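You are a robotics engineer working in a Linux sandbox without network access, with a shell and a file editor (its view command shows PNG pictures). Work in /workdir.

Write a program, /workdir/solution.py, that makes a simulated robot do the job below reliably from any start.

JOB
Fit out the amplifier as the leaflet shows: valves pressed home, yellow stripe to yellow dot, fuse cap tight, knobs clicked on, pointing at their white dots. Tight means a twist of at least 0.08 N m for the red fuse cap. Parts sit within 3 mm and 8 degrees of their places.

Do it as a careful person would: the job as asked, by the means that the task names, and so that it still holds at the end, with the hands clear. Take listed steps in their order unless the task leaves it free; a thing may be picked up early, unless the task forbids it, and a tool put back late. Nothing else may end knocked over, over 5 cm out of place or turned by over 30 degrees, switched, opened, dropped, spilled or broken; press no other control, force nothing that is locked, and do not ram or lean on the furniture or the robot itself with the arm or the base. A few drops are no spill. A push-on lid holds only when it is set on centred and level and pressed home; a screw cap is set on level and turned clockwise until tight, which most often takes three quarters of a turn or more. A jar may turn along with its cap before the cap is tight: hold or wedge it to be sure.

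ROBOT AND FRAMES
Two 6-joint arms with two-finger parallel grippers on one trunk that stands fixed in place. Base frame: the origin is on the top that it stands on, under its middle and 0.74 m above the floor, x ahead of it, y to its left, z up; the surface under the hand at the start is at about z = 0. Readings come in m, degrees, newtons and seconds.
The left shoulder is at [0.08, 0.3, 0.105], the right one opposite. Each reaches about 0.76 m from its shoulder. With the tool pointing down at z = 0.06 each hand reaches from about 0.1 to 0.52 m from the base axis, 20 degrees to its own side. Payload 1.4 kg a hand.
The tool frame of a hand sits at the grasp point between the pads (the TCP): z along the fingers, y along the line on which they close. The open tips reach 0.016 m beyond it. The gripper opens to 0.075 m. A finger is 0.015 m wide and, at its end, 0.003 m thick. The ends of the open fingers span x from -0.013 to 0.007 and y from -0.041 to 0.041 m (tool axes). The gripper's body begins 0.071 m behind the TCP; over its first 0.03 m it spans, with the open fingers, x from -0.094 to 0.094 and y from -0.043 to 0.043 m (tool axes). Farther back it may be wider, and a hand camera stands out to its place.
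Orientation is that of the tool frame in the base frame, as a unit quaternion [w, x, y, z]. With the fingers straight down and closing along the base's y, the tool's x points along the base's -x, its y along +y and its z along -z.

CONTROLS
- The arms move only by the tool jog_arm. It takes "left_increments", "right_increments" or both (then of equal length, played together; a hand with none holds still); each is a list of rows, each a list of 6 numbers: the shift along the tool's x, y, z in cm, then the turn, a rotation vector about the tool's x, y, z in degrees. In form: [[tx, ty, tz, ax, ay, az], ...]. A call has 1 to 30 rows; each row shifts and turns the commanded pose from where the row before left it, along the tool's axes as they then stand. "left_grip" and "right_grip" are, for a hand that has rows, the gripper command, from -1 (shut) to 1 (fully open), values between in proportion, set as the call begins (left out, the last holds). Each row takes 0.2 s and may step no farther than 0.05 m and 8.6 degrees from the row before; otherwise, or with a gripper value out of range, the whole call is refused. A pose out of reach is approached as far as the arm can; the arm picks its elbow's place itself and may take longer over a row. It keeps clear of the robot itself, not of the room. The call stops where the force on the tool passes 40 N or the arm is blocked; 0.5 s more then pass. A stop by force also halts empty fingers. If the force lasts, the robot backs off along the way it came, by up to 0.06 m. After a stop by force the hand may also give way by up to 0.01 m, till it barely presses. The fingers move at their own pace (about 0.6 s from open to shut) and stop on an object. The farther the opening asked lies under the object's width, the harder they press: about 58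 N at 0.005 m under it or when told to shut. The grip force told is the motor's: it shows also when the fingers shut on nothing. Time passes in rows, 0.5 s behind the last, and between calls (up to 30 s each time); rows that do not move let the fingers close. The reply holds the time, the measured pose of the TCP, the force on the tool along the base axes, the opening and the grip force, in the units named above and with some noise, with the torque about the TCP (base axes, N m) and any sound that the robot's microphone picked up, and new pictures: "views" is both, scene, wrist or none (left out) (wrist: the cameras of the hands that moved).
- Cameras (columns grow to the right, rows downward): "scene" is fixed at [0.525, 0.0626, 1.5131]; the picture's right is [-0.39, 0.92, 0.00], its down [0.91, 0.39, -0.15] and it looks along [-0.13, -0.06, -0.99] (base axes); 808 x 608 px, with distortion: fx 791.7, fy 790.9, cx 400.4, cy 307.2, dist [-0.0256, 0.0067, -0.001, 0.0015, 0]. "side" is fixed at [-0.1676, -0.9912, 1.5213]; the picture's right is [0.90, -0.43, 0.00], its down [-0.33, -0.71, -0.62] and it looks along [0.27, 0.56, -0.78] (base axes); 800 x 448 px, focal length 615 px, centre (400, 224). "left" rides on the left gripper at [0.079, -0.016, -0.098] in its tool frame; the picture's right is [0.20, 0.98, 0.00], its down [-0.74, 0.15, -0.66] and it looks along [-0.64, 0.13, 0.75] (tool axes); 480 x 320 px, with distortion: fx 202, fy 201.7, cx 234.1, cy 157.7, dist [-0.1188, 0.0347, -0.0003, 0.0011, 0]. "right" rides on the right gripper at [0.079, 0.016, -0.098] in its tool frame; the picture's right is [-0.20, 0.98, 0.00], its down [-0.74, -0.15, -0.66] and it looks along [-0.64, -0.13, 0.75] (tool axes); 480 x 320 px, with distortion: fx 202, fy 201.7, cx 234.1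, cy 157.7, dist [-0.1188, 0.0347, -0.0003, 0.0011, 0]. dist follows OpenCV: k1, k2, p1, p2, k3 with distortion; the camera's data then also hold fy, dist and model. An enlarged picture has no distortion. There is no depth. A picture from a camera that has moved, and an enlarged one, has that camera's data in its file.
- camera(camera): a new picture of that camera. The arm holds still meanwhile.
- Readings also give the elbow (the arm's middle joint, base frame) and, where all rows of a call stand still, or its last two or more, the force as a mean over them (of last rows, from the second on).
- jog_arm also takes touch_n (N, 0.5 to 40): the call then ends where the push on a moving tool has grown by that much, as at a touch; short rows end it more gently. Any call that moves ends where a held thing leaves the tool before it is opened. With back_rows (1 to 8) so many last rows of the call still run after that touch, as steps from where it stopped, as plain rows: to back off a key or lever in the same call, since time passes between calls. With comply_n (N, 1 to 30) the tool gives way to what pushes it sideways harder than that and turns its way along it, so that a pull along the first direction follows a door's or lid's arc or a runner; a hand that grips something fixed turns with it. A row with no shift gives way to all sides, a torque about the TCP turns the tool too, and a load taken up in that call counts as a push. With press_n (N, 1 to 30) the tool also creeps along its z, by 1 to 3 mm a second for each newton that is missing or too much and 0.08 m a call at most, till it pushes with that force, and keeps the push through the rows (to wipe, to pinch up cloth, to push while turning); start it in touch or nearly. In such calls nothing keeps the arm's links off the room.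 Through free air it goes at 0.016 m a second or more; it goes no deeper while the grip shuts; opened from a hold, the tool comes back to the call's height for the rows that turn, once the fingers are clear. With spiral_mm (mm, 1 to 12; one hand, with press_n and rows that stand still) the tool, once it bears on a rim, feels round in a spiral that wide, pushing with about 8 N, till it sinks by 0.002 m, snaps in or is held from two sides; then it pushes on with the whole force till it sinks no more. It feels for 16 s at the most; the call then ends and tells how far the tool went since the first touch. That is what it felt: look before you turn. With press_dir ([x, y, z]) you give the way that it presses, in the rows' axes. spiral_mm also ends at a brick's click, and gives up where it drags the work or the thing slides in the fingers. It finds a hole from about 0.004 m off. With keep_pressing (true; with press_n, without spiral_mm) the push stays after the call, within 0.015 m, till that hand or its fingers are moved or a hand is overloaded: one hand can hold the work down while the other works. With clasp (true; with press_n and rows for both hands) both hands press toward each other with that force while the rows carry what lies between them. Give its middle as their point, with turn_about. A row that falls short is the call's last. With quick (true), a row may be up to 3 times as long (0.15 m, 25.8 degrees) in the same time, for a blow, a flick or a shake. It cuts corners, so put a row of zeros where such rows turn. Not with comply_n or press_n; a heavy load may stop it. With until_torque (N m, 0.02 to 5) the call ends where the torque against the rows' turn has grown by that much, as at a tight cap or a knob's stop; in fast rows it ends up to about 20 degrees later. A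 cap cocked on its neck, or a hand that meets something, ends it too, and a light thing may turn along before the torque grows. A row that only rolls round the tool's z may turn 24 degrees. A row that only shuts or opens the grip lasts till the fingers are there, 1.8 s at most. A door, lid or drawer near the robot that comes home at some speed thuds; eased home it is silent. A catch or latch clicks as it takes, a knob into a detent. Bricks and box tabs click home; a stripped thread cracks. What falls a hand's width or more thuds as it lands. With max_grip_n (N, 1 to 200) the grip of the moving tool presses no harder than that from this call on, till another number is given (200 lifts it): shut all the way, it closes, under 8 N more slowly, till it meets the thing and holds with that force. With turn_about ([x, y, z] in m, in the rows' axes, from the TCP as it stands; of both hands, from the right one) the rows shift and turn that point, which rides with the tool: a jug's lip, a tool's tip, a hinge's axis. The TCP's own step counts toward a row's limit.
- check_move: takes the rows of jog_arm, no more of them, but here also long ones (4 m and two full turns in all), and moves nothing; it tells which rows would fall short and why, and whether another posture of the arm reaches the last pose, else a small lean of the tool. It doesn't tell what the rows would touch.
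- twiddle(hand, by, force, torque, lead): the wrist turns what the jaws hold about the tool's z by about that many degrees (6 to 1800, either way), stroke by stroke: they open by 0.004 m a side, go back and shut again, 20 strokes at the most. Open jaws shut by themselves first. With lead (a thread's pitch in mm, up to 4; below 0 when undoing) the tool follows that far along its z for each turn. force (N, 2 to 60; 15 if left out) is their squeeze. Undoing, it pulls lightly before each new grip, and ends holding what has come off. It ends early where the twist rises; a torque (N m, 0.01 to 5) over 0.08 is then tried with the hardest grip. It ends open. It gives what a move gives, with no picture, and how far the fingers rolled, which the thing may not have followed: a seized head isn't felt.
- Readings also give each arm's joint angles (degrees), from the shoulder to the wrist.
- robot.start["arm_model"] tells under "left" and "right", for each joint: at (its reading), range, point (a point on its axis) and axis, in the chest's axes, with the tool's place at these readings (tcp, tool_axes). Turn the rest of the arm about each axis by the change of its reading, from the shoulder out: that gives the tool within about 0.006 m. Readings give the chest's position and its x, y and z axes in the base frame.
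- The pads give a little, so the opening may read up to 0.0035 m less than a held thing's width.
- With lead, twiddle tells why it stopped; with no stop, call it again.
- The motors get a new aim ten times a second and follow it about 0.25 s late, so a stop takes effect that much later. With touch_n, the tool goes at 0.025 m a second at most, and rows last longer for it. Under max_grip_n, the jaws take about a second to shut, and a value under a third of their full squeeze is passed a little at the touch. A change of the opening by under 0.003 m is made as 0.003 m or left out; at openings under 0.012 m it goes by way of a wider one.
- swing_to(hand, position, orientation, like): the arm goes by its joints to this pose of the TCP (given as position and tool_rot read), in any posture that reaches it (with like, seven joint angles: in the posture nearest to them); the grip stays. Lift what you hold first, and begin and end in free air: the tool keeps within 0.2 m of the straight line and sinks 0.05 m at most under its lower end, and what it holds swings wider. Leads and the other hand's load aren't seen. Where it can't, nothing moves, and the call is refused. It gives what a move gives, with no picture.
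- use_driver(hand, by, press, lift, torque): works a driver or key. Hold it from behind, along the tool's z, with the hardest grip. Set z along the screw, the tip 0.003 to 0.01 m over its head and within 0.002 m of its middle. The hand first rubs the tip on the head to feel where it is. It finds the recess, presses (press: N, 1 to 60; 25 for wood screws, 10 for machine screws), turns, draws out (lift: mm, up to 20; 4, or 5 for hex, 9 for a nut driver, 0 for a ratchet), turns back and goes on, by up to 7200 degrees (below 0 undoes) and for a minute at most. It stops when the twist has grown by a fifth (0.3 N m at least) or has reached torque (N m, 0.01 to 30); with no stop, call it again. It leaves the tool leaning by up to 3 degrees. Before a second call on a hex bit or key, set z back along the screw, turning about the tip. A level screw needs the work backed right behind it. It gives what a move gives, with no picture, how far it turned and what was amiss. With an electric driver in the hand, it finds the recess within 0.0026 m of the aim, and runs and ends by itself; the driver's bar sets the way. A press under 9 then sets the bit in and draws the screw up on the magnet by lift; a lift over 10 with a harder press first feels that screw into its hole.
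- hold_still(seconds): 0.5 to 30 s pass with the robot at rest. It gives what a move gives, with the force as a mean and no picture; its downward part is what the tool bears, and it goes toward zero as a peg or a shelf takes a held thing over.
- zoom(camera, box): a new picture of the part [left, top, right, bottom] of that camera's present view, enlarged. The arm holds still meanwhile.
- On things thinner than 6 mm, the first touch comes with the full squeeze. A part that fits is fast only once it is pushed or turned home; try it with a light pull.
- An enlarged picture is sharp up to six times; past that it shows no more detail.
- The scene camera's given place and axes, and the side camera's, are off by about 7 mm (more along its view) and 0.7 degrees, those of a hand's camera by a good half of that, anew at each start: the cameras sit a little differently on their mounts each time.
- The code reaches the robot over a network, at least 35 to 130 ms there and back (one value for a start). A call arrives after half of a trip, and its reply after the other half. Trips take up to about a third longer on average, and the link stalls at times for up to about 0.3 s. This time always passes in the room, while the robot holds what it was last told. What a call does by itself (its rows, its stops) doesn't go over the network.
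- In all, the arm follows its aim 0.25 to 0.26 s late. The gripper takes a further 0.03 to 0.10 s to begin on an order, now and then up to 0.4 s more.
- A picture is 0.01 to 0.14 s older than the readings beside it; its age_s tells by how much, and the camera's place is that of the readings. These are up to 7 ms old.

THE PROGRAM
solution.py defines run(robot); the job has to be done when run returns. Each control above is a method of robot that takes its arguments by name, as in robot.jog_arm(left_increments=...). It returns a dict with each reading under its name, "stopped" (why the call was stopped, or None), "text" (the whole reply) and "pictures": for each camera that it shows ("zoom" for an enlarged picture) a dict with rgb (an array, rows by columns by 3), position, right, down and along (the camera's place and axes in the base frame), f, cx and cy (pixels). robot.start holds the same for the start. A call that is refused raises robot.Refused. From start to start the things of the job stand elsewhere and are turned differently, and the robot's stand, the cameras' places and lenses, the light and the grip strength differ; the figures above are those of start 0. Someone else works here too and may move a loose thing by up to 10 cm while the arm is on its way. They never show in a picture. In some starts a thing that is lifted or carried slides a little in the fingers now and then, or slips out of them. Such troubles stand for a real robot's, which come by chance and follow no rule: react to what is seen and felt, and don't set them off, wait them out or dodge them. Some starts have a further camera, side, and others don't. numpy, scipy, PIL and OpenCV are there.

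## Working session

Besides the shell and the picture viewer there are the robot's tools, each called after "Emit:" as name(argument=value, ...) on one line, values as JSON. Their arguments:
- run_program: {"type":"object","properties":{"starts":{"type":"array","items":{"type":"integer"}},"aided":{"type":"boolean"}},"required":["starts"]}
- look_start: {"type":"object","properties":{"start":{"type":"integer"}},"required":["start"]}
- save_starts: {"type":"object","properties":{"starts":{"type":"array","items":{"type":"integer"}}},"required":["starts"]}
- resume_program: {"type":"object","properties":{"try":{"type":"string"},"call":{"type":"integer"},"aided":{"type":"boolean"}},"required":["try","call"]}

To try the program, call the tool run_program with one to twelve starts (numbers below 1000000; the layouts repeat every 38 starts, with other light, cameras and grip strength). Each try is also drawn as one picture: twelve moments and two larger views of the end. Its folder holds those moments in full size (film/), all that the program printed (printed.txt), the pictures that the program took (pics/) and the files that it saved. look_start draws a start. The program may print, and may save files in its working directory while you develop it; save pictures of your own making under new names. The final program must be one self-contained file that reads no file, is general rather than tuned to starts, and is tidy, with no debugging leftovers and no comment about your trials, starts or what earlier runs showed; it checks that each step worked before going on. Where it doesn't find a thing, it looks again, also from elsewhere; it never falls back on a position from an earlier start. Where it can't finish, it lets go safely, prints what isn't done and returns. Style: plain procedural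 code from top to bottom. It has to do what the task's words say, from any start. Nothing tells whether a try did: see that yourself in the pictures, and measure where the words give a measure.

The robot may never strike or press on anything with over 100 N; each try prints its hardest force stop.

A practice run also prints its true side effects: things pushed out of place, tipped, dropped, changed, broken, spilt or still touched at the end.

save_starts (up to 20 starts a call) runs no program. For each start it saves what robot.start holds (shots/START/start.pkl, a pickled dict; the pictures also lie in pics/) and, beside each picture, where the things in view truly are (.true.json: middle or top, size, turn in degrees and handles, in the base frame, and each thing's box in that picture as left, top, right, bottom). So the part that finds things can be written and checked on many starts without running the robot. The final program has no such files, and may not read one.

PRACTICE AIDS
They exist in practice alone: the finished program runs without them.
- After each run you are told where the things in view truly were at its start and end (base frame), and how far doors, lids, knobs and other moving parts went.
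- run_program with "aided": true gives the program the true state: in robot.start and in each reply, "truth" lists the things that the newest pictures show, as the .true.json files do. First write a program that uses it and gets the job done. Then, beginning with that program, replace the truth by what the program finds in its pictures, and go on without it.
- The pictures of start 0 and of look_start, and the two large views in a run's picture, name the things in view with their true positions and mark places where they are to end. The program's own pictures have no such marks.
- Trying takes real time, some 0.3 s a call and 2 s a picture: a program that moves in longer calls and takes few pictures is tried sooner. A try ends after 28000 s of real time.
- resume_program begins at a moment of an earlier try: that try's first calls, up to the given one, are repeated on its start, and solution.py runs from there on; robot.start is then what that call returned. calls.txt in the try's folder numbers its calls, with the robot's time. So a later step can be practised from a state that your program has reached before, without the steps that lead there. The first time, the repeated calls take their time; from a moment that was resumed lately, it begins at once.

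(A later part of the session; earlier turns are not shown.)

```bash
cd /workdir; cat src/a_geometry.py src/b_world.py
```

```text
"""Fit out the valve amplifier as its leaflet shows.

The chassis is the measuring standard: the fixed cameras and both arms are
calibrated against its sockets, and all poses (4x4 matrices, metres) live in
the frame that results.  Each part is then found, picked up, set down and
gripped anew where its final grip is out of reach, fitted, and checked.
"""
from types import SimpleNamespace

import cv2
import numpy as np
from scipy import ndimage
from scipy.optimize import least_squares
from scipy.spatial import ConvexHull
from scipy.spatial.transform import Rotation

MM = 0.001
DEG = np.pi / 180
UP = np.array([0.0, 0.0, 1.0])

S = SimpleNamespace()  # what is known of the robot and the table during a run


class Setback(Exception):
    """A step did not work out; the caller looks again and tries anew."""


# ---------------------------------------------------------------- poses

def turn(axis, angle):
    """Rotation(s) about the x (0), y (1) or z (2) axis."""
    angle = np.asarray(angle, float)
    i, j = (axis + 1) % 3, (axis + 2) % 3
    pose = np.zeros(angle.shape + (4, 4))
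    pose[..., axis, axis] = pose[..., 3, 3] = 1
    pose[..., i, i] = pose[..., j, j] = np.cos(angle)
    pose[..., j, i] = np.sin(angle)
    pose[..., i, j] = -pose[..., j, i]
    return pose


def shift(vector):
    vector = np.asarray(vector, float)
    pose = np.tile(np.eye(4), vector.shape[:-1] + (1, 1))
    pose[..., :3, 3] = vector
    return pose


def lifted(pose, height):
    return shift(np.multiply.outer(height, UP)) @ pose


def inverse(pose):
    result = pose.copy()
    result[..., :3, :3] = np.swapaxes(pose[..., :3, :3], -1, -2)
    result[..., :3, 3] = -(result[..., :3, :3] @ pose[..., :3, 3:])[..., 0]
    return result


def carry(pose, points):
    """Points (m, 3) moved by one pose or by many."""
    points = np.asarray(points, float)
    moved = np.atleast_2d(points) @ np.swapaxes(pose[..., :3, :3], -1, -2) + pose[..., None, :3, 3]
    return moved[..., 0, :] if points.ndim == 1 else moved


def from_vector(vector):
    """Pose from a shift and a rotation vector."""
    pose = shift(vector[..., :3])
    pose[..., :3, :3] = Rotation.from_rotvec(vector[..., 3:]).as_matrix()
    return pose


def to_vector(pose):
    return np.concatenate([pose[..., :3, 3], Rotation.from_matrix(pose[..., :3, :3]).as_rotvec()], -1)


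def length(vector):
    return np.linalg.norm(vector, axis=-1)


def unit(vector):
    return vector / np.maximum(length(vector), 1e-12)[..., None]


def wrap(angle):
    return (angle + np.pi) % (2 * np.pi) - np.pi


def heading(pose):
    return np.arctan2(pose[..., 1, 0], pose[..., 0, 0])


def lean(pose):
    """Angle between a pose's z axis and the vertical."""
    return np.arccos(np.clip(pose[..., 2, 2], -1, 1))


def upright(pose):
    """The pose with its lean taken out by the shortest turn."""
    axis = unit(np.cross(pose[:3, 2], UP) + [1e-12, 0, 0])
    result = from_vector(np.r_[0, 0, 0, axis * lean(pose)]) @ pose
    result[:3, 3] = pose[:3, 3]
    return result


def in_batches(function, rows, size=1000):
    """A function of many rows, worked out a batch at a time to save memory."""
    return np.concatenate([function(rows[first:first + size]) for first in range(0, max(len(rows), 1), size)])


def lattice(*axes):
    """All combinations of the given coordinates, one per row."""
    return np.stack(np.meshgrid(*axes, indexing="ij"), -1).reshape(-1, len(axes))


# ---------------------------------------------------------------- arm kinematics

SIDE = {"left": 1.0, "right": -1.0}
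OTHER = {"left": "right", "right": "left"}
UPPER_ARM, FOREARM, WRIST = 0.264, np.array([0.245, 0.0, 0.06]), 0.074
FLANGE = turn(1, np.pi / 2) @ shift([0.044, 0.0, 0.1663])
FINGERTIP = 17.5 * MM * UP  # in the tool frame
STIFFNESS = np.array([80.0, 80.0, 80.0, 10.0, 10.0, 10.0])  # N m / rad
LINK_MASS = np.array([1.47, 0.98, 0.87, 0.7])
JOINT_AXIS = (2, 1, 1, 1, 2, 0)
LOW = np.array([-148, -88, -88, -88, -88, -118]) * DEG
HIGH = np.array([148, 118, 85, 88, 88, 118]) * DEG


def shoulder(hand):
    return np.array([0.06, 0.3 * SIDE[hand], 0.105])


def link_frames(hand, joints):
    """Nominal frames of the six joints, then of the tool."""
    steps = (shoulder(hand), [0.02, 0, 0], [0, 0, UPPER_ARM], FOREARM, [WRIST, 0, 0], [0, 0, 0])
    frames = [np.eye(4)]
    for k, step in enumerate(steps):
        frames.append(frames[-1] @ shift(step) @ turn(JOINT_AXIS[k], joints[..., k]))
    return frames[1:] + [frames[-1] @ FLANGE]


def nominal_joints(hand, pose):
    """Joint angles for a tool pose, and whether the arm is long enough for it."""
    wrist = pose @ inverse(FLANGE)
    reach = wrist[..., :3, 3] - shoulder(hand)
    swing = np.arctan2(reach[..., 1], reach[..., 0])
    axes = turn(2, -swing) @ wrist
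    pitch = np.arctan2(-axes[..., 2, 0], axes[..., 0, 0])
    out = np.hypot(reach[..., 0], reach[..., 1]) - 0.02 - WRIST * np.cos(pitch)
    up = reach[..., 2] + WRIST * np.sin(pitch)
    span, fore = np.hypot(out, up), length(FOREARM)
    at_shoulder = (UPPER_ARM ** 2 + span ** 2 - fore ** 2) / (2 * UPPER_ARM * span)
    at_elbow = (span ** 2 - UPPER_ARM ** 2 - fore ** 2) / (2 * UPPER_ARM * fore)
    second = np.arctan2(out, up) - np.arccos(np.clip(at_shoulder, -1, 1))
    third = np.arccos(np.clip(at_elbow, -1, 1)) - np.arctan2(FOREARM[0], FOREARM[2])
    joints = np.stack([swing, second, third, wrap(pitch - second - third),
                       np.arcsin(np.clip(axes[..., 1, 0], -1, 1)),
                       np.arctan2(-axes[..., 1, 2], axes[..., 1, 1])], -1)
    return joints, np.abs(at_elbow) < 1


def joint_torques(frames, point, force):
    """Torque about each joint of a force that acts at a point."""
    return np.stack([(np.cross(point - frame[..., :3, 3], force) * frame[..., :3, axis]).sum(-1)
                     for frame, axis in zip(frames, JOINT_AXIS)], -1)


def gravity_torques(hand, joints):
    frames = link_frames(hand, joints)
    origin = [frame[..., :3, 3] for frame in frames]
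    centres = ((origin[1] + origin[2]) / 2, (origin[2] + origin[3]) / 2, origin[4],
               carry(frames[6], [-0.044, 0, -0.1]))
    return sum(joint_torques(frames, centre, -9.8 * mass * UP) * (np.arange(6) <= last)
               for centre, mass, last in zip(centres, LINK_MASS, (1, 2, 3, 5)))


def true_frames(hand, joints, errors=None):
    """Where the links truly are at these joint readings.

    `errors` has four rows: joint zeros, joint sag per N m, the pose error of
    the arm's base, and that of the camera's mount.
    """
    zero, sag, base, _ = S.arm[hand].errors if errors is None else errors
    base = shift(shoulder(hand)) @ from_vector(base) @ shift(-shoulder(hand))
    return [base @ frame for frame in link_frames(hand, joints + zero + sag * gravity_torques(hand, joints))]


def tool_at(hand, joints):
    return true_frames(hand, joints)[6]


def joints_for(hand, pose):
    """Joint readings at which the tool truly has a pose, and their room to the joint limits."""
    zero, sag, base, _ = S.arm[hand].errors
    base = shift(shoulder(hand)) @ from_vector(base) @ shift(-shoulder(hand))
    joints, reached = nominal_joints(hand, inverse(base) @ pose)
    joints = joints - zero - sag * gravity_torques(hand, joints - zero)
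    straight = joints[..., 2] + np.arctan2(FOREARM[0], FOREARM[2]) - 12 * DEG
    room = np.minimum(np.minimum(joints - LOW, HIGH - joints).min(-1), straight)
    return joints, np.where(reached, room, -1.0)


# ---------------------------------------------------------------- shapes

# The chassis frame has x along the long side and y toward the transformers.
PLATE, SOCKET_TOP, HOLDER_TOP, SHAFT_TOP = 52 * MM, 66 * MM, 74 * MM, 68 * MM
SOCKETS = np.array([[x, y, SOCKET_TOP / MM] for x, y in
                    ((-124, 6), (-66, 6), (-8, 6), (50, 6), (118, 6), (-124, -58), (-60, -58))]) * MM
HOLDER = np.array([-4 * MM, -58 * MM, HOLDER_TOP])
SHAFTS = np.array([[x, -58, SHAFT_TOP / MM] for x in (44, 85, 126)]) * MM
YELLOW_DOTS = SOCKETS - [0, 13.5 * MM, 0]
WHITE_DOTS = np.array([[x, -39 * MM, PLATE] for x in SHAFTS[:, 0]])
LEAD, THREAD = 1.5 * MM, 4.5 * MM  # how far the fuse cap goes down in one turn, and in all
KEY_PLAY = 13 * DEG  # how far a valve can turn either way in its socket
BLOCK_TOP = 18 * MM
HOLES = {"large block": lattice((-33, 33), (-70, 0, 70), [18]) * MM, "small block": np.array([[-27, 0, 18]]) * MM}
FUSE_HOLE = np.array([33, 0, 18]) * MM
CELL, CLUTTER_TOP = 2 * MM, 26 * MM


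def box(x, y, z, rounding=0.0):
    """A solid from its spans in mm; `rounding` rounds its upright edges."""
    spans = np.array([x, y, z]) * MM
    return spans.mean(1), (spans[:, 1] - spans[:, 0]) / 2, rounding * MM


def rod(radius, bottom, top, x=0.0, y=0.0):
    return box((x - radius, x + radius), (y - radius, y + radius), (bottom, top), radius)


SOLIDS = {
    "tall": [rod(16, 0, 22), rod(14.5, 22, 91), rod(10, -13, 0)],
    "short": [rod(16, 0, 22), rod(14, 22, 58), rod(10, -13, 0)],
    "fat": [rod(16, 0, 102), rod(19.5, 32, 80), rod(22, 44, 70), rod(10, -13, 0)],
    "can": [rod(19.5, 0, 79)],
    "fuse": [rod(3, 0, 32)],
    "cap": [rod(13, 0, 26)],
    "knob": [rod(12, 0, 18)],
    "large block": [box((-60, 60), (-100, 100), (0, 18))],
    "small block": [box((-56, 56), (-28, 28), (0, 18))],
    "chassis": ([box((-164, 164), (-112, 112), (0, PLATE / MM + 2)), rod(8, 0, HOLDER_TOP / MM, *HOLDER[:2] / MM)]
                + [box(x, (50, 105), (0, 104), 5) for x in ((-144, -72), (-56, 16), (54, 143))]
                + [rod(17, 0, z, x, y) for x, y, z in SOCKETS / MM]
                + [rod(3, 0, z, x, y) for x, y, z in SHAFTS / MM]),
    "leaflet": [box((-220, 220), (-10, 305), (-120, 8))],
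    "clutter": [box((0, 760), (0, 1600), (0, CLUTTER_TOP / MM))],
    "mast": [rod(60, 0, 80), rod(45, 0, 900)],
    "pedestal": [rod(38, -105, 35), box((-40, 40), (-100, 100), (-105, -97))],
    "upper arm": [box((-32, 32), (-42, 42), (-32, 300), 15)],
    "forearm": [box((-35, 40), (-40, 40), (-35, 90), 10), box((0, 215), (-34, 34), (25, 92), 10)],
    "hand": [box((-150, 110), (-70, 70), (-280, 20), 30)],
}
CORNERS = {kind: np.concatenate([centre + half * lattice((-1, 1), (-1, 1), (-1, 1)) for centre, half, _ in solids])
           for kind, solids in SOLIDS.items()}


def thing(kind, pose, **more):
    """A thing on the table: `checked` from close by, `home` once it is fitted.

    Its stripe or pointer lies toward +x; that `mark` is unseen (so guessed), rough or exact.
    """
    return SimpleNamespace(kind=kind, pose=pose, checked=False, mark="unseen", home=False, **more)


def solid_distance(solids, points):
    """Signed distance of points from a set of solids."""
    nearest = np.inf
    for centre, half, rounding in solids:
        x, y, z = (np.abs(points[..., k] - centre[k]) - half[k] for k in range(3))
        x, y = x + rounding, y + rounding
        flat = np.hypot(np.maximum(x, 0), np.maximum(y, 0)) + np.minimum(np.maximum(x, y), 0) - rounding
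        solid = np.hypot(np.maximum(flat, 0), np.maximum(z, 0)) + np.minimum(np.maximum(flat, z), 0)
        nearest = np.minimum(nearest, solid)
    return nearest


def clutter_distance(item, points):
    """Distance of points from the things that are no part of the job, as mapped on the table."""
    cells = np.clip(np.rint(points[:, :2] / CELL).astype(int), 0, np.array(item.map.shape) - 1)
    flat, z = item.map[cells[:, 0], cells[:, 1]], points[:, 2] - CLUTTER_TOP
    return np.hypot(np.maximum(flat, 0), np.maximum(z, 0)) + np.minimum(np.maximum(flat, z), 0)


def corners(item):
    return carry(item.pose, CORNERS[item.kind])


def gap(points, radii, things, table=0.0, enough=0.05):
    """Least gap between each set of balls (n, m, 3) and the things or the table, if not enough."""
    flat, size = points.reshape(-1, 3), np.broadcast_to(radii, points.shape[:-1]).ravel()
    low, high = np.ascontiguousarray(flat.T) - size - enough, np.ascontiguousarray(flat.T) + size + enough
    least, most, nearest = low.min(1, initial=9), high.max(1, initial=-9), flat[:, 2] - table
    for item in things:
        hull = corners(item)
        start, end = hull.min(0), hull.max(0)
        if (start < most).all() and (end > least).all():
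            near = np.flatnonzero((low[2] < end[2]) & (low[0] < end[0]) & (high[0] > start[0])
                                  & (low[1] < end[1]) & (high[1] > start[1]))
            local = carry(inverse(item.pose), flat[near])
            found = clutter_distance(item, local) if item.kind == "clutter" else solid_distance(SOLIDS[item.kind], local)
            nearest[near] = np.minimum(nearest[near], found)
    return (nearest - size).reshape(points.shape[:-1]).min(-1, initial=enough)


def finger_back(z):
    """The x of a finger's slanting edge at this z, both in mm in the tool frame."""
    return np.interp(z, (-52, -36, -10, 16), (-93, -55, -30, -6))


def finger_balls(opening):
    """Rows of x, y, z and radius that outline the fingers in the tool frame."""
    rows = []
    for z in (16.5, 11, 5, -2, -10, -18, -26, -35, -44, -53):
        radius = np.interp(z, (-43, -25, -10, 16), (10, 6, 3, 1.5))
        front, back = 6.5 - radius, finger_back(z) + radius
        for x in np.linspace(front, back, int((front - back) / (4 + 1.2 * radius)) + 2):
            rows += [(x, side * (opening / MM / 2 + radius), z, radius) for side in (-1, 1)]
    return np.array(rows) * MM


def body_balls(hand):
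    """Balls that outline the rest of the gripper and its camera."""
    rows = [(x, y, -72, 14) for x in (-82, -57, -32, -6) for y in (-32, -11, 11, 32)]
    rows += [(-44, 0, z, 32) for z in (-105, -135, -165)] + [(-80, 0, -96, 18)]
    rows += [(x, -SIDE[hand] * x / 5, -117 + x / 10, 8) for x in (0, 15, 30, 45, 60)]
    return np.array(rows + [(87, -18 * SIDE[hand], -108, 21)]) * MM


def part_balls(kind):
    """Balls that outline a round part in its own frame."""
    rows = []
    for centre, half, radius in SOLIDS[kind]:
        rim = min(radius, 5 * MM)
        for z in np.linspace(rim - half[2], half[2] - rim, int(half[2] / (8 * MM)) + 2) + centre[2]:
            rows += [(*(radius - rim) * np.array([np.cos(a), np.sin(a)]), z, rim) for a in np.arange(8) * np.pi / 4]
    return np.array(rows)


ARM_BALLS = {1: [(0, 0, 150, 42), (0, 0, 205, 45), (0, 0, 264, 55)],
             2: [(0, 0, 50, 52), (50, 0, 60, 42), (95, 0, 60, 38), (140, 0, 60, 38), (185, 0, 60, 40), (245, 0, 60, 48)],
             3: [(37, 0, 0, 38), (74, 0, 0, 36), (74, 0, 42, 36), (74, 0, 80, 38)]}


def arm_things(hand, joints):
    frames = true_frames(hand, joints)
    return [thing("upper arm", frames[1]), thing("forearm", frames[2]), thing("hand", frames[6])]


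def fixed_things():
    """The robot's mast and the pedestals of its arms."""
    pedestals = [shift(shoulder(hand) + S.arm[hand].errors[2, :3]) for hand in SIDE]
    middle = np.mean([S.arm[hand].errors[2, :3] for hand in SIDE], 0)
    return [thing("mast", shift(middle))] + [thing("pedestal", pose) for pose in pedestals]


def arm_balls(hand, joints, balls):
    """The link frames, and centres and radii of balls for the whole arm, first those that ride on the tool."""
    frames = true_frames(hand, joints)
    groups = [(6, np.vstack([balls, body_balls(hand)]))] + [(k, np.array(rows) * MM) for k, rows in ARM_BALLS.items()]
    return (frames, np.concatenate([carry(frames[k], rows[:, :3]) for k, rows in groups], -2),
            np.concatenate([rows[:, 3] for _, rows in groups]))


def own_gap(frames, points, radii):
    """Least gap between an arm and the robot's own body."""
    riding = slice(-sum(map(len, ARM_BALLS.values())))
    upper, fore = ((solid_distance(SOLIDS[kind], carry(inverse(frame), points[..., riding, :])) - radii[riding]).min(-1)
                   for kind, frame in (("upper arm", frames[1]), ("forearm", frames[2])))
    return np.minimum(upper, gap(points, radii, fixed_things(), -1.0, 0.08)) * (fore > 8 * MM)


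def clearance(hand, joints, balls, things, enough=0.05):
    """Least gap to the things at each row of joint readings; the robot keeps a wider margin to itself.

    `balls` is what rides on the tool besides the gripper's body: fingers and load.
    """
    if len(joints) > 500:
        return in_batches(lambda some: clearance(hand, some, balls, things, enough), joints, 500)
    frames, points, radii = arm_balls(hand, joints, balls)
    own = np.interp(own_gap(frames, points, radii) / MM, (0, 8, 45, 70), (-10, 0, 8, 50)) * MM
    return np.minimum(own, gap(points, radii, things, 0.0, enough))
```

```bash
cd /workdir; cat src/c_motion.py src/d_cameras.py
```

```text
# ---------------------------------------------------------------- moving

HEADROOM = 0.13  # all loose things are lower than this
LEEWAY = np.array([0.8, 1.2, 1.2, 2.5, 2.5, 2.5]) * DEG  # how far an aim may lead a joint in free air


def read_pose(reply, hand):
    pose = shift(reply[hand + "_position"])
    pose[:3, :3] = Rotation.from_quat(reply[hand + "_tool_rot"], scalar_first=True).as_matrix()
    return pose


def take_in(reply):
    for hand, arm in S.arm.items():
        arm.joints = nominal_joints(hand, read_pose(reply, hand))[0]
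        arm.opening = reply[hand + "_grip_width"]
    S.reply, S.clicked = reply, S.clicked or "snap" in str(reply.get("heard"))


def tool(hand):
    return tool_at(hand, S.arm[hand].joints)


def subdivided(start, end, step):
    """Joint rows from just after `start` to `end`, none farther apart than `step`."""
    return np.linspace(start, end, int(np.abs(end - start).max() / step) + 2)[1:]


def row_poses(hand, start, end, pace):
    """Nominal tool poses, one per row, along a straight line in joint space."""
    poses = link_frames(hand, np.vstack([start, subdivided(start, end, 0.25 * DEG)]))[6]
    steps = to_vector(inverse(poses[:-1]) @ poses[1:])
    effort = np.maximum(length(steps[:, :3]) / 0.04, length(steps[:, 3:]) / (7.5 * DEG))
    effort = np.r_[0, np.cumsum(np.maximum(effort, np.abs(end - start).max() / len(steps) / (9 * DEG)))] / pace
    shares = np.interp(np.linspace(0, effort[-1], int(effort[-1]) + 2)[1:], effort, np.linspace(0, 1, len(effort)))
    return list(link_frames(hand, start + shares[:, None] * (end - start))[6])


def send(hand, aims, pace=1.0, **options):
    """Lead the commanded joints through these aims; a repeated aim makes a pause."""
    arm = S.arm[hand]
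    poses = [link_frames(hand, arm.aim)[6]]
    for start, end in zip([arm.aim] + list(aims), aims):
        poses += row_poses(hand, start, end, pace)
    poses = np.array(poses)
    rows = (to_vector(inverse(poses[:-1]) @ poses[1:]) * np.repeat([100, 1 / DEG], 3)).tolist()
    arm.aim = np.array(aims[-1])
    for first in range(0, len(rows), 30):
        take_in(S.robot.jog_arm(**{hand + "_increments": rows[first:first + 30]}, **options))
        reason = S.reply["stopped"] or next((told for key, told in S.reply.items() if "out of reach" in key), None)
        if reason:
            command(hand, arm.joints)
            raise Setback(f"the {hand} arm stopped: {reason}")


def command(hand, joints):
    """State the joints' aim outright; rows only add to it, and their small errors add up."""
    pose, S.arm[hand].aim = link_frames(hand, joints)[6], joints
    try:
        take_in(S.robot.swing_to(hand=hand, position=pose[:3, 3].tolist(), like=S.reply[hand + "_joint angles"],
                                 orientation=Rotation.from_matrix(pose[:3, :3]).as_quat(scalar_first=True).tolist()))
    except S.robot.Refused as error:
        log('SWING REFUSED', error)  # dev
        take_in(S.robot.hold_still(seconds=0.5))


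def set_jaws(hand, opening, force=200):
    arm = S.arm[hand]
    arm.asked = opening
    send(hand, [arm.aim], **{hand + "_grip": float(np.clip(opening / 0.0375 - 1, -1, 1))}, max_grip_n=force)


def load_balls(hand):
    """Balls for the fingers as they stand and for what they hold."""
    arm = S.arm[hand]
    balls = finger_balls(max(arm.opening, arm.asked))
    if arm.held:
        load = part_balls(arm.held.kind)
        balls = np.vstack([balls, np.c_[carry(arm.hold, load[:, :3]), load[:, 3]]])
    return balls


def obstacles(hand, *spared):
    spared = spared + tuple(arm.held for arm in S.arm.values())
    things = [item for item in S.things if not any(item is other for other in spared)]
    return things + arm_things(OTHER[hand], S.arm[OTHER[hand]].joints)


def lowest(hand, joints, balls):
    """Height of the lowest point of the hand and its load."""
    balls, tools = np.vstack([balls, body_balls(hand)]), tool_at(hand, joints)
    return (tools[..., 2, :3] @ balls[:, :3].T - balls[:, 3]).min(-1) + tools[..., 2, 3]


def plan_path(hand, start, end, margin, climb):
    """Joint waypoints that keep a margin to everything, by growing trees from both ends.

    Away from its ends the path climbs (metres per radian) over whatever may stand about unseen.
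    """
    balls, things = load_balls(hand), obstacles(hand)
    ends = np.array([start, end])
    at_ends, low_ends = clearance(hand, ends, balls, things) - 2 * MM, lowest(hand, ends, balls) - 2 * MM
    weights = np.array([1.0, 1.0, 0.8, 0.5, 0.4, 0.3])

    def free_part(a, b):
        rows = subdivided(a * weights, b * weights, 1.2 * DEG) / weights
        from_ends = length((rows[:, None] - ends) * weights)
        needed = np.minimum(margin, (at_ends + 0.05 * from_ends).min(1))
        height = np.minimum(HEADROOM, (low_ends + climb * from_ends).min(1))
        blocked = np.flatnonzero((clearance(hand, rows, balls, things) < needed) | (lowest(hand, rows, balls) < height))
        return rows[:max(blocked[0] - 1, 0)] if len(blocked) else rows, not len(blocked)

    def grow(tree, target):
        parent = length((np.array([node for node, _ in tree]) - target) * weights).argmin()
        rows, reached = free_part(tree[parent][0], target)
        if len(rows):
            tree.append((rows[-1], parent))
        return len(rows) > 0, reached

    def branch(tree):
        nodes, index = [], len(tree) - 1
        while index is not None:
            node, index = tree[index]
            nodes.append(node)
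        return nodes

    if free_part(start, end)[1]:
        return [end]
    trees = [(start, None)], [(end, None)]
    for attempt in range(500):
        one, other = trees[attempt % 2], trees[1 - attempt % 2]
        spread = min(8 + attempt / 2, 60) * DEG
        target = one[0][0] + S.random.uniform(0, 0.6) * (other[0][0] - one[0][0]) + S.random.normal(0, spread, 6)
        target = np.clip(target, LOW + 4 * DEG, HIGH - 4 * DEG)
        target[2] = max(target[2], -60 * DEG)
        if grow(one, target)[0] and grow(other, one[-1][0])[1]:
            break
    else:
        return None
    path = branch(trees[0])[::-1] + branch(trees[1])[1:]
    for _ in range(30):
        i, j = np.sort(S.random.uniform(0, len(path) - 1, 2))
        a, b = (path[int(k)] + k % 1 * (path[int(k) + 1] - path[int(k)]) for k in (i, j))
        if int(i) < int(j) and free_part(a, b)[1]:
            path = path[:int(i) + 1] + [a, b] + path[int(j) + 1:]
    kept = [0]
    while kept[-1] < len(path) - 1:
        kept.append(next(k for k in range(len(path) - 1, kept[-1], -1)
                         if k == kept[-1] + 1 or free_part(path[kept[-1]], path[k])[1]))
    return [path[k] for k in kept[1:]]


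def travel(hand, joints):
    """Go to these joint readings round whatever is in the way."""
    arm = S.arm[hand]
    for margin, climb in ((0.03, 0.2), (0.02, 0.05), (0.01, 0.0)):
        path = plan_path(hand, arm.aim, joints, margin, climb)
        if path:
            arm.refuge = None
            send(hand, np.repeat(path, 2, axis=0))
            if np.abs(arm.aim - arm.joints).max() > 0.8 * DEG:
                was = (arm.aim - arm.joints) / DEG  # dev
                command(hand, joints)
                log('  resync', hand, was, (arm.aim - arm.joints) / DEG)  # dev
            arm.refuge = tool(hand)  # where to draw back to after a setback
            return
    raise Setback(f"no free path for the {hand} arm")


def parked(hand, swing=125):
    return np.array([swing * SIDE[hand], -15, 10, 75, 0, 0]) * DEG


def park(hand, swing=125):
    if np.abs(S.arm[hand].aim - parked(hand, swing)).max() > DEG:
        travel(hand, parked(hand, swing))


def between(start, end, step=0.012):
    """Poses along a straight line from just after `start` to `end`."""
    change = to_vector(inverse(start) @ end)
    count = int(max(length(change[:3]) / step, length(change[3:]) / (4 * DEG))) + 2
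    return start @ from_vector(np.linspace(0, 1, count)[1:, None] * change)


def nearest_joints(hand, pose):
    """Joint readings for a pose; where it is just out of reach, the fingertips keep to it and the tool leans."""
    joints, room = joints_for(hand, pose)
    if room > 0.5 * DEG:
        return joints
    low, high = np.maximum(LOW + DEG, [-9, -9, -64 * DEG, -9, -9, -9]), HIGH - DEG

    def misfit(trial):
        change = to_vector(shift(-FINGERTIP) @ inverse(pose) @ tool_at(hand, trial) @ shift(FINGERTIP))
        return change / np.repeat([1.5 * MM, 10 * DEG], 3)

    fit = least_squares(misfit, np.clip(joints, low + 0.01, high - 0.01), bounds=(low, high))
    if length(fit.fun) > 1:
        raise Setback(f"a pose is out of the {hand} arm's reach")
    return fit.x


def glide(hand, pose, pace=0.3):
    """Move the tool along a straight line."""
    arm = S.arm[hand]
    joints = [nearest_joints(hand, step) for step in between(tool(hand), pose)]
    send(hand, joints + np.clip(arm.aim - arm.joints, -0.5 * DEG, 0.5 * DEG), pace)


def steer(hand, pose, point=(0.0, 0.0, 0.0), tolerance=0.7 * MM):
    """Correct the tool's pose till a point on it is in place, the height counting less; returns what is left."""
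    arm, wanted = S.arm[hand], nearest_joints(hand, pose)
    for corrections in range(7):
        miss = length((carry(tool(hand), point) - carry(pose, point)) * [1, 1, 0.5])
        if miss < tolerance or corrections == 6:
            return miss
        send(hand, [wanted + np.clip(arm.aim - wanted + 0.8 * (wanted - arm.joints), -LEEWAY, LEEWAY)])


def bearing(hand, pose, point, force, twist=0.0):
    """The joint aim with which the tool, held up at this pose, presses down at a point and twists about the vertical."""
    joints = joints_for(hand, pose)[0]
    frames = true_frames(hand, joints)
    upward = np.array([frame[2, axis] for frame, axis in zip(frames, JOINT_AXIS)])
    return joints + (joint_torques(frames, carry(pose, point), -force * UP) + twist * upward) / STIFFNESS


# ---------------------------------------------------------------- cameras

def stated_pose(picture):
    axes = np.stack([picture["right"], picture["down"], picture["along"]], 1)
    pose = shift(picture["position"])
    pose[:3, :3] = Rotation.from_matrix(axes).as_matrix()
    return pose


def hand_camera(hand, joints, errors=None):
    errors = S.arm[hand].errors if errors is None else errors
    return true_frames(hand, joints, errors)[6] @ S.arm[hand].mount @ from_vector(errors[3])


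def camera_pose(camera):
    return S.scene_pose if camera == "scene" else hand_camera(camera, S.arm[camera].joints)


def raw_pixels(camera, pose, points):
    """Where points fall in a camera's plain, distorted picture."""
    lens = S.lens[camera]
    local = carry(inverse(pose), points)
    flat = local[..., :2] / np.maximum(local[..., 2:], 1e-3)
    square = np.minimum((flat ** 2).sum(-1, keepdims=True), 3.0)
    k1, k2 = lens.get("dist", (0, 0))[:2]
    return flat * (1 + k1 * square + k2 * square ** 2) * lens["f"] + [lens["cx"], lens["cy"]]


def picture_size(camera):
    return np.array(S.lens[camera]["rgb"].shape[1::-1])


def in_frame(camera, pose, points, border=10):
    pixels = raw_pixels(camera, pose, points)
    return ((pixels > border) & (pixels < picture_size(camera) - border)).all(-1)


def around(points, border):
    """Points that enclose the given ones with a border."""
    return (np.atleast_2d(points)[:, None] + border * np.vstack([np.eye(3), -np.eye(3)])).reshape(-1, 3)


def look(camera, points=None):
    """An undistorted picture that is enlarged to just show these points."""
    size = picture_size(camera)
    middle, half = size / 2, size / 2
    if points is not None:
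        pixels = np.clip(raw_pixels(camera, camera_pose(camera), points), 0, size)
        half = half * np.clip(((np.ptp(pixels, axis=0) + 6) / size).max(), 1 / 6, 1)
        middle = np.clip((pixels.min(0) + pixels.max(0)) / 2, half, size - half)
    picture = S.robot.zoom(camera=camera, box=[int(round(v)) for v in np.r_[middle - half, middle + half]])
    return as_view(camera, picture["pictures"]["zoom"])


def as_view(camera, picture):
    view = SimpleNamespace(camera=camera, rgb=np.uint8(picture["rgb"]), f=picture["f"],
                           centre=np.array([picture["cx"], picture["cy"]]) - 0.5, pose=S.scene_pose,
                           size=np.array(picture["rgb"].shape[1::-1]), colours={})
    if camera != "scene":
        view.joints = nominal_joints(camera, stated_pose(picture) @ inverse(S.arm[camera].mount))[0]
        view.pose = hand_camera(camera, view.joints)
    view.robot = robot_balls(view)
    return view


def project(view, points, pose=None):
    local = carry(inverse(view.pose if pose is None else pose), points)
    return local[..., :2] / np.maximum(local[..., 2:], 1e-3) * view.f + view.centre


def sample(view, points, image=None):
    """The picture's values at world points (..., 3); NaN outside the picture."""
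    image = view.rgb if image is None else image
    pixels = np.clip(project(view, points.reshape(-1, 3)), -9, 9999).astype(np.float32)
    padded = np.resize(pixels, (len(pixels) // 1000 + 1, 1000, 2))
    values = cv2.remap(image, padded, None, cv2.INTER_LINEAR).reshape((-1,) + image.shape[2:])[:len(pixels)]
    values = values.astype(np.float32)
    values[(pixels[:, 0] < 0) | (pixels[:, 1] < 0) | (pixels[:, 0] > view.size[0] - 1) | (pixels[:, 1] > view.size[1] - 1)] = np.nan
    return values.reshape(points.shape[:-1] + image.shape[2:])


def plane_points(pose, half, step):
    """A grid on the x-y plane of a pose; the first index runs along x."""
    xs, ys = (np.arange(-round(h / step), round(h / step) + 1) * step for h in np.broadcast_to(half, 2))
    return carry(pose, lattice(xs, ys, [0.0])).reshape(len(xs), len(ys), 3)


def ring_mean(image, inner, outer):
    """Mean of an image over a ring (radii in cells) round each cell, leaving out NaN."""
    radius = np.hypot(*np.mgrid[-int(outer):int(outer) + 1, -int(outer):int(outer) + 1])
    ring = ((radius >= inner) & (radius <= outer)).astype(np.float32)
    known = cv2.filter2D(np.isfinite(image).astype(np.float32), -1, ring)
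    return np.where(known > 0.5 * ring.sum(), cv2.filter2D(np.nan_to_num(image), -1, ring) / (known + 1e-6), np.nan)


def peak(image):
    """Place (to a fraction of a cell) and value of an image's maximum; no value on its border."""
    i, j = np.unravel_index(image.argmax(), image.shape)
    if not (0 < i < image.shape[0] - 1 and 0 < j < image.shape[1] - 1):
        return np.array([i, j]), -np.inf
    lines = image[i - 1:i + 2, j], image[i, j - 1:j + 2]
    return np.array([i, j]) + [(a - c) / min(2 * (a - 2 * b + c), -1e-9) for a, b, c in lines], image[i, j]


# ---------------------------------------------------------------- the chassis as a measuring standard

def socket_pattern(view, guess, reach, turns, scales=(1.0,)):
    """Search round a guessed chassis pose for the seven white sockets.

    Returns the best chassis pose and, for each socket that shows, its number and pixel.
    """
    step, span = 2 * MM, 80
    points = plane_points(lifted(guess, SOCKET_TOP), reach + span * step, step)
    white = np.log(sample(view, points).min(2) + 10)
    rim = ring_mean(white, 5.5, 7)
    response = np.nan_to_num(np.minimum(rim - ring_mean(white, 10, 12), 3 * (rim - ring_mean(white, 0, 5))))
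    response = np.clip(response, 0, 0.5)
    wide, size = ndimage.gaussian_filter(response, 1), len(response) - 2 * span
    best = (-1.0,)
    for angle, scale in lattice(turns, scales):
        cells = np.rint(carry(turn(2, angle), SOCKETS)[:, :2] * scale / step).astype(int) + span
        total = sum(wide[i:i + size, j:j + size] for i, j in cells)
        if total.max() > best[0]:
            best = total.max(), angle, cells, np.array(np.unravel_index(total.argmax(), total.shape))
    _, angle, cells, corner = best
    found = []
    for number, (i, j) in enumerate(cells + corner):
        place, value = peak(wide[i - 4:i + 5, j - 4:j + 5])
        if value > 0.1:
            found.append((number, project(view, points[int(i - 3.5 + place[0]), int(j - 3.5 + place[1])])))
    return guess @ shift(np.r_[(corner - size // 2) * step, 0]) @ turn(2, angle), found


MARKS = np.vstack([SOCKETS, YELLOW_DOTS, WHITE_DOTS])


def measure_marks(view, chassis, reach):
    """Number and pixel of each ring of pin holes and each dot that shows near its place."""
    step = MM / 4
    flat = plane_points(np.eye(4), 12 * MM, step)
    holes = carry(turn(2, (22.5 + 45 * np.arange(8)) * DEG), np.array([8.7 * MM, 0, 0]))
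    ring = cv2.GaussianBlur(np.float32(length(flat[:, :, None] - holes).min(2) > 1.3 * MM), (0, 0), 1.5)
    band = np.float32(np.abs(length(flat) - 9 * MM) < 2.4 * MM)
    dot = cv2.GaussianBlur(np.float32(length(flat) < 2 * MM), (0, 0), 1.5)[35:-35, 35:-35]
    grey, yellow = view.rgb.mean(2, np.float32), view.rgb @ np.float32([1, 1, -2])
    found = []
    for number, mark in enumerate(MARKS):
        template, image, mask, needed = ((ring, grey, band, 0.6) if number < 7 else
                                         (dot, yellow if number < 14 else grey, None, 0.8))
        patch = sample(view, plane_points(chassis @ shift(mark), len(template) // 2 * step + reach, step), image)
        if np.isfinite(patch).all() and np.ptp(patch) > 30:
            match = cv2.matchTemplate(patch, template, cv2.TM_CCOEFF_NORMED, mask=mask)
            place, value = peak(np.nan_to_num(match, posinf=0, neginf=0))
            if value > needed:
                found.append((number, project(view, carry(chassis, mark + np.r_[place - len(match) // 2, 0] * step))))
    return found


def resect(view, chassis, found, doubt):
    """The camera pose from which the marks fall on their pixels, its covariance, and the marks that agree."""
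    marks, pixels = carry(chassis, MARKS[[number for number, _ in found]]), np.array([pixel for _, pixel in found])
    noise = 0.15 + 0.06 * MM * view.f / length(marks - view.pose[:3, 3]).mean()

    def misfit(change):
        return np.r_[(project(view, marks, view.pose @ from_vector(change)) - pixels).ravel() / noise,
                     change / np.repeat(doubt, 3)]

    fit = least_squares(misfit, np.zeros(6), loss="soft_l1", x_scale=0.01)
    agreeing = (length(fit.fun[:-6].reshape(-1, 2)) < 4).sum()
    return view.pose @ from_vector(fit.x), np.linalg.inv(fit.jac.T @ fit.jac), agreeing


def locate_camera(view, chassis, doubt):
    """Pose of a view as the chassis tells it, with its covariance; None if too little shows."""
    _, found = socket_pattern(view, chassis, 0.07, np.arange(-8, 9) * DEG, (0.9, 0.95, 1.0, 1.05, 1.1))
    trial = SimpleNamespace(**vars(view))
    for reach in (4 * MM, 2.5 * MM, 1.5 * MM, None):
        if len(found) < 4:
            return None
        trial.pose, covariance, agreeing = resect(view, chassis, found, doubt)
        found = measure_marks(trial, chassis, reach) if reach else found
    return (trial.pose, covariance) if agreeing >= 10 else None


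def chassis_from(view, guess, reach):
    """The level chassis pose that a view shows, taking the view's own pose as right."""
    chassis, _ = socket_pattern(view, guess, reach, np.arange(0, 360, 2) * DEG)
    for _ in range(2):
        located = locate_camera(view, chassis, (0.01, 0.7 * DEG))
        if located is None:
            return None
        seen = view.pose @ inverse(located[0]) @ chassis
        ray = seen[:3, 3] - view.pose[:3, 3]
        chassis = shift(seen[:3, 3] - ray * seen[2, 3] / ray[2]) @ turn(2, heading(seen))
    return chassis


def find_leaflet(view):
    """Pose of the leaflet's sloping face: the whitest patch of its size."""
    white = cv2.GaussianBlur(np.log(view.rgb.min(2) + np.float32(10)), (0, 0), 1.5)
    edge = np.linspace(-1, 1, 15)
    rim = np.vstack([lattice(edge, (-1, 1), [0]), lattice((-1, 1), edge, [0])])
    inside, outside = (rim * [0.21 + d, 0.1485 + d, 0] + [0, 0.1485, 0] for d in (-0.008, 0.012))
    x, y, angle = lattice(np.arange(0.4, 0.8, 0.008), np.arange(-0.6, 0.4, 0.008), np.arange(-8, 9, 4) * DEG).T
    poses = shift(np.c_[x, y, 0 * x]) @ turn(2, angle - np.pi / 2) @ turn(0, 60 * DEG)
    bright = np.percentile(white, 80)

    def merit(some):
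        inner, outer = (sample(view, carry(some, points), white) for points in (inside, outside))
        return np.nan_to_num(np.clip(inner - outer, -0.2, 0.2) * (inner > bright)).sum(1)

    return poses[in_batches(merit, poses).argmax()]


# ---------------------------------------------------------------- calibration

USUAL_ERRORS = np.array([np.zeros(6), [0, 0.04, 0.07, 0.3, 0.75, 0.5], [0, 0, 0, 0, -1.1, 0], np.zeros(6)]) * DEG
ERROR_SPREAD = np.array([np.full(6, 3 * DEG), np.array([0.01, 0.04, 0.05, 0.2, 0.5, 0.5]) * DEG,
                         np.repeat([0.02, 1 * DEG], 3), np.repeat([0.005, 0.4 * DEG], 3)])


def fit_arm(hand):
    """Fit the arm's errors to all camera poses located so far; returns each pose's misfit."""
    arm = S.arm[hand]
    joints, seen, covariance = (np.array(column) for column in zip(*arm.sightings))
    play = np.diag(np.repeat([0.4 * MM, 0.08 * DEG], 3) ** 2)
    weight = np.linalg.inv(np.linalg.cholesky(covariance + play))

    def misfit(scaled):
        errors = USUAL_ERRORS + scaled.reshape(4, 6) * ERROR_SPREAD
        return np.r_[(weight @ to_vector(inverse(seen) @ hand_camera(hand, joints, errors))[..., None]).ravel(), scaled]

    fit = least_squares(misfit, ((arm.errors - USUAL_ERRORS) / ERROR_SPREAD).ravel(), loss="soft_l1", f_scale=2.0)
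    arm.errors = USUAL_ERRORS + fit.x.reshape(4, 6) * ERROR_SPREAD
    return length(fit.fun[:-24].reshape(-1, 6))


def viewpoints(hand, target, distances, flattest, count, ahead=8 * DEG):
    """Random joint readings at which the hand's camera has a point at least some angle `ahead` of its axis."""
    slant, azimuth, roll, distance, ahead = S.random.uniform(
        (0, -np.pi, -np.pi, distances[0], ahead), (flattest, np.pi, np.pi, distances[1], ahead / 2 + 18 * DEG), (count, 5)).T
    cameras = (shift(target) @ turn(2, azimuth) @ turn(1, np.pi - slant) @ turn(2, roll)
               @ shift(np.multiply.outer(-distance, UP)) @ turn(0, -ahead))
    joints, room = joints_for(hand, cameras @ inverse(S.arm[hand].mount))
    return joints[(room > 6 * DEG) & (np.abs(joints[:, 4]) < 70 * DEG)]


def calibrate(hand, count=14):
    """Look at the chassis from many postures and fit the arm's errors."""
    arm = S.arm[hand]
    set_jaws(hand, 0.0, 5)
    marks, balls = carry(S.chassis.pose, MARKS), load_balls(hand)
    for _ in range(3):
        choices = viewpoints(hand, marks.mean(0), (0.2, 0.33), 50 * DEG, 12000)
        choices = choices[(clearance(hand, choices, balls, obstacles(hand)) > 0.045)
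                          & (lowest(hand, choices, balls) > HEADROOM + 0.02)
                          & in_frame(hand, hand_camera(hand, choices), marks, 20).all(1)]
        if not len(choices):
            continue
        chosen = [choices[lowest(hand, choices, balls).argmax()]]
        while len(chosen) < count:
            chosen.append(choices[length((choices[:, None] - chosen) * [2, 2, 2, 1, 1, 0.7]).min(1).argmax()])
        joints = chosen[0]
        while chosen:
            joints = chosen.pop(length(np.array(chosen) - joints).argmin())
            travel(hand, joints)
            view = look(hand, around(marks, 0.015 if len(arm.sightings) > 2 else 0.05))
            located = locate_camera(view, S.chassis.pose, (0.03, 5 * DEG))
            if located:
                arm.sightings.append((view.joints, *located))
                misfits = fit_arm(hand)
        if len(arm.sightings) > 0.7 * count and np.median(misfits) < 3:
            return
    raise Setback(f"the {hand} arm could not be calibrated")
```

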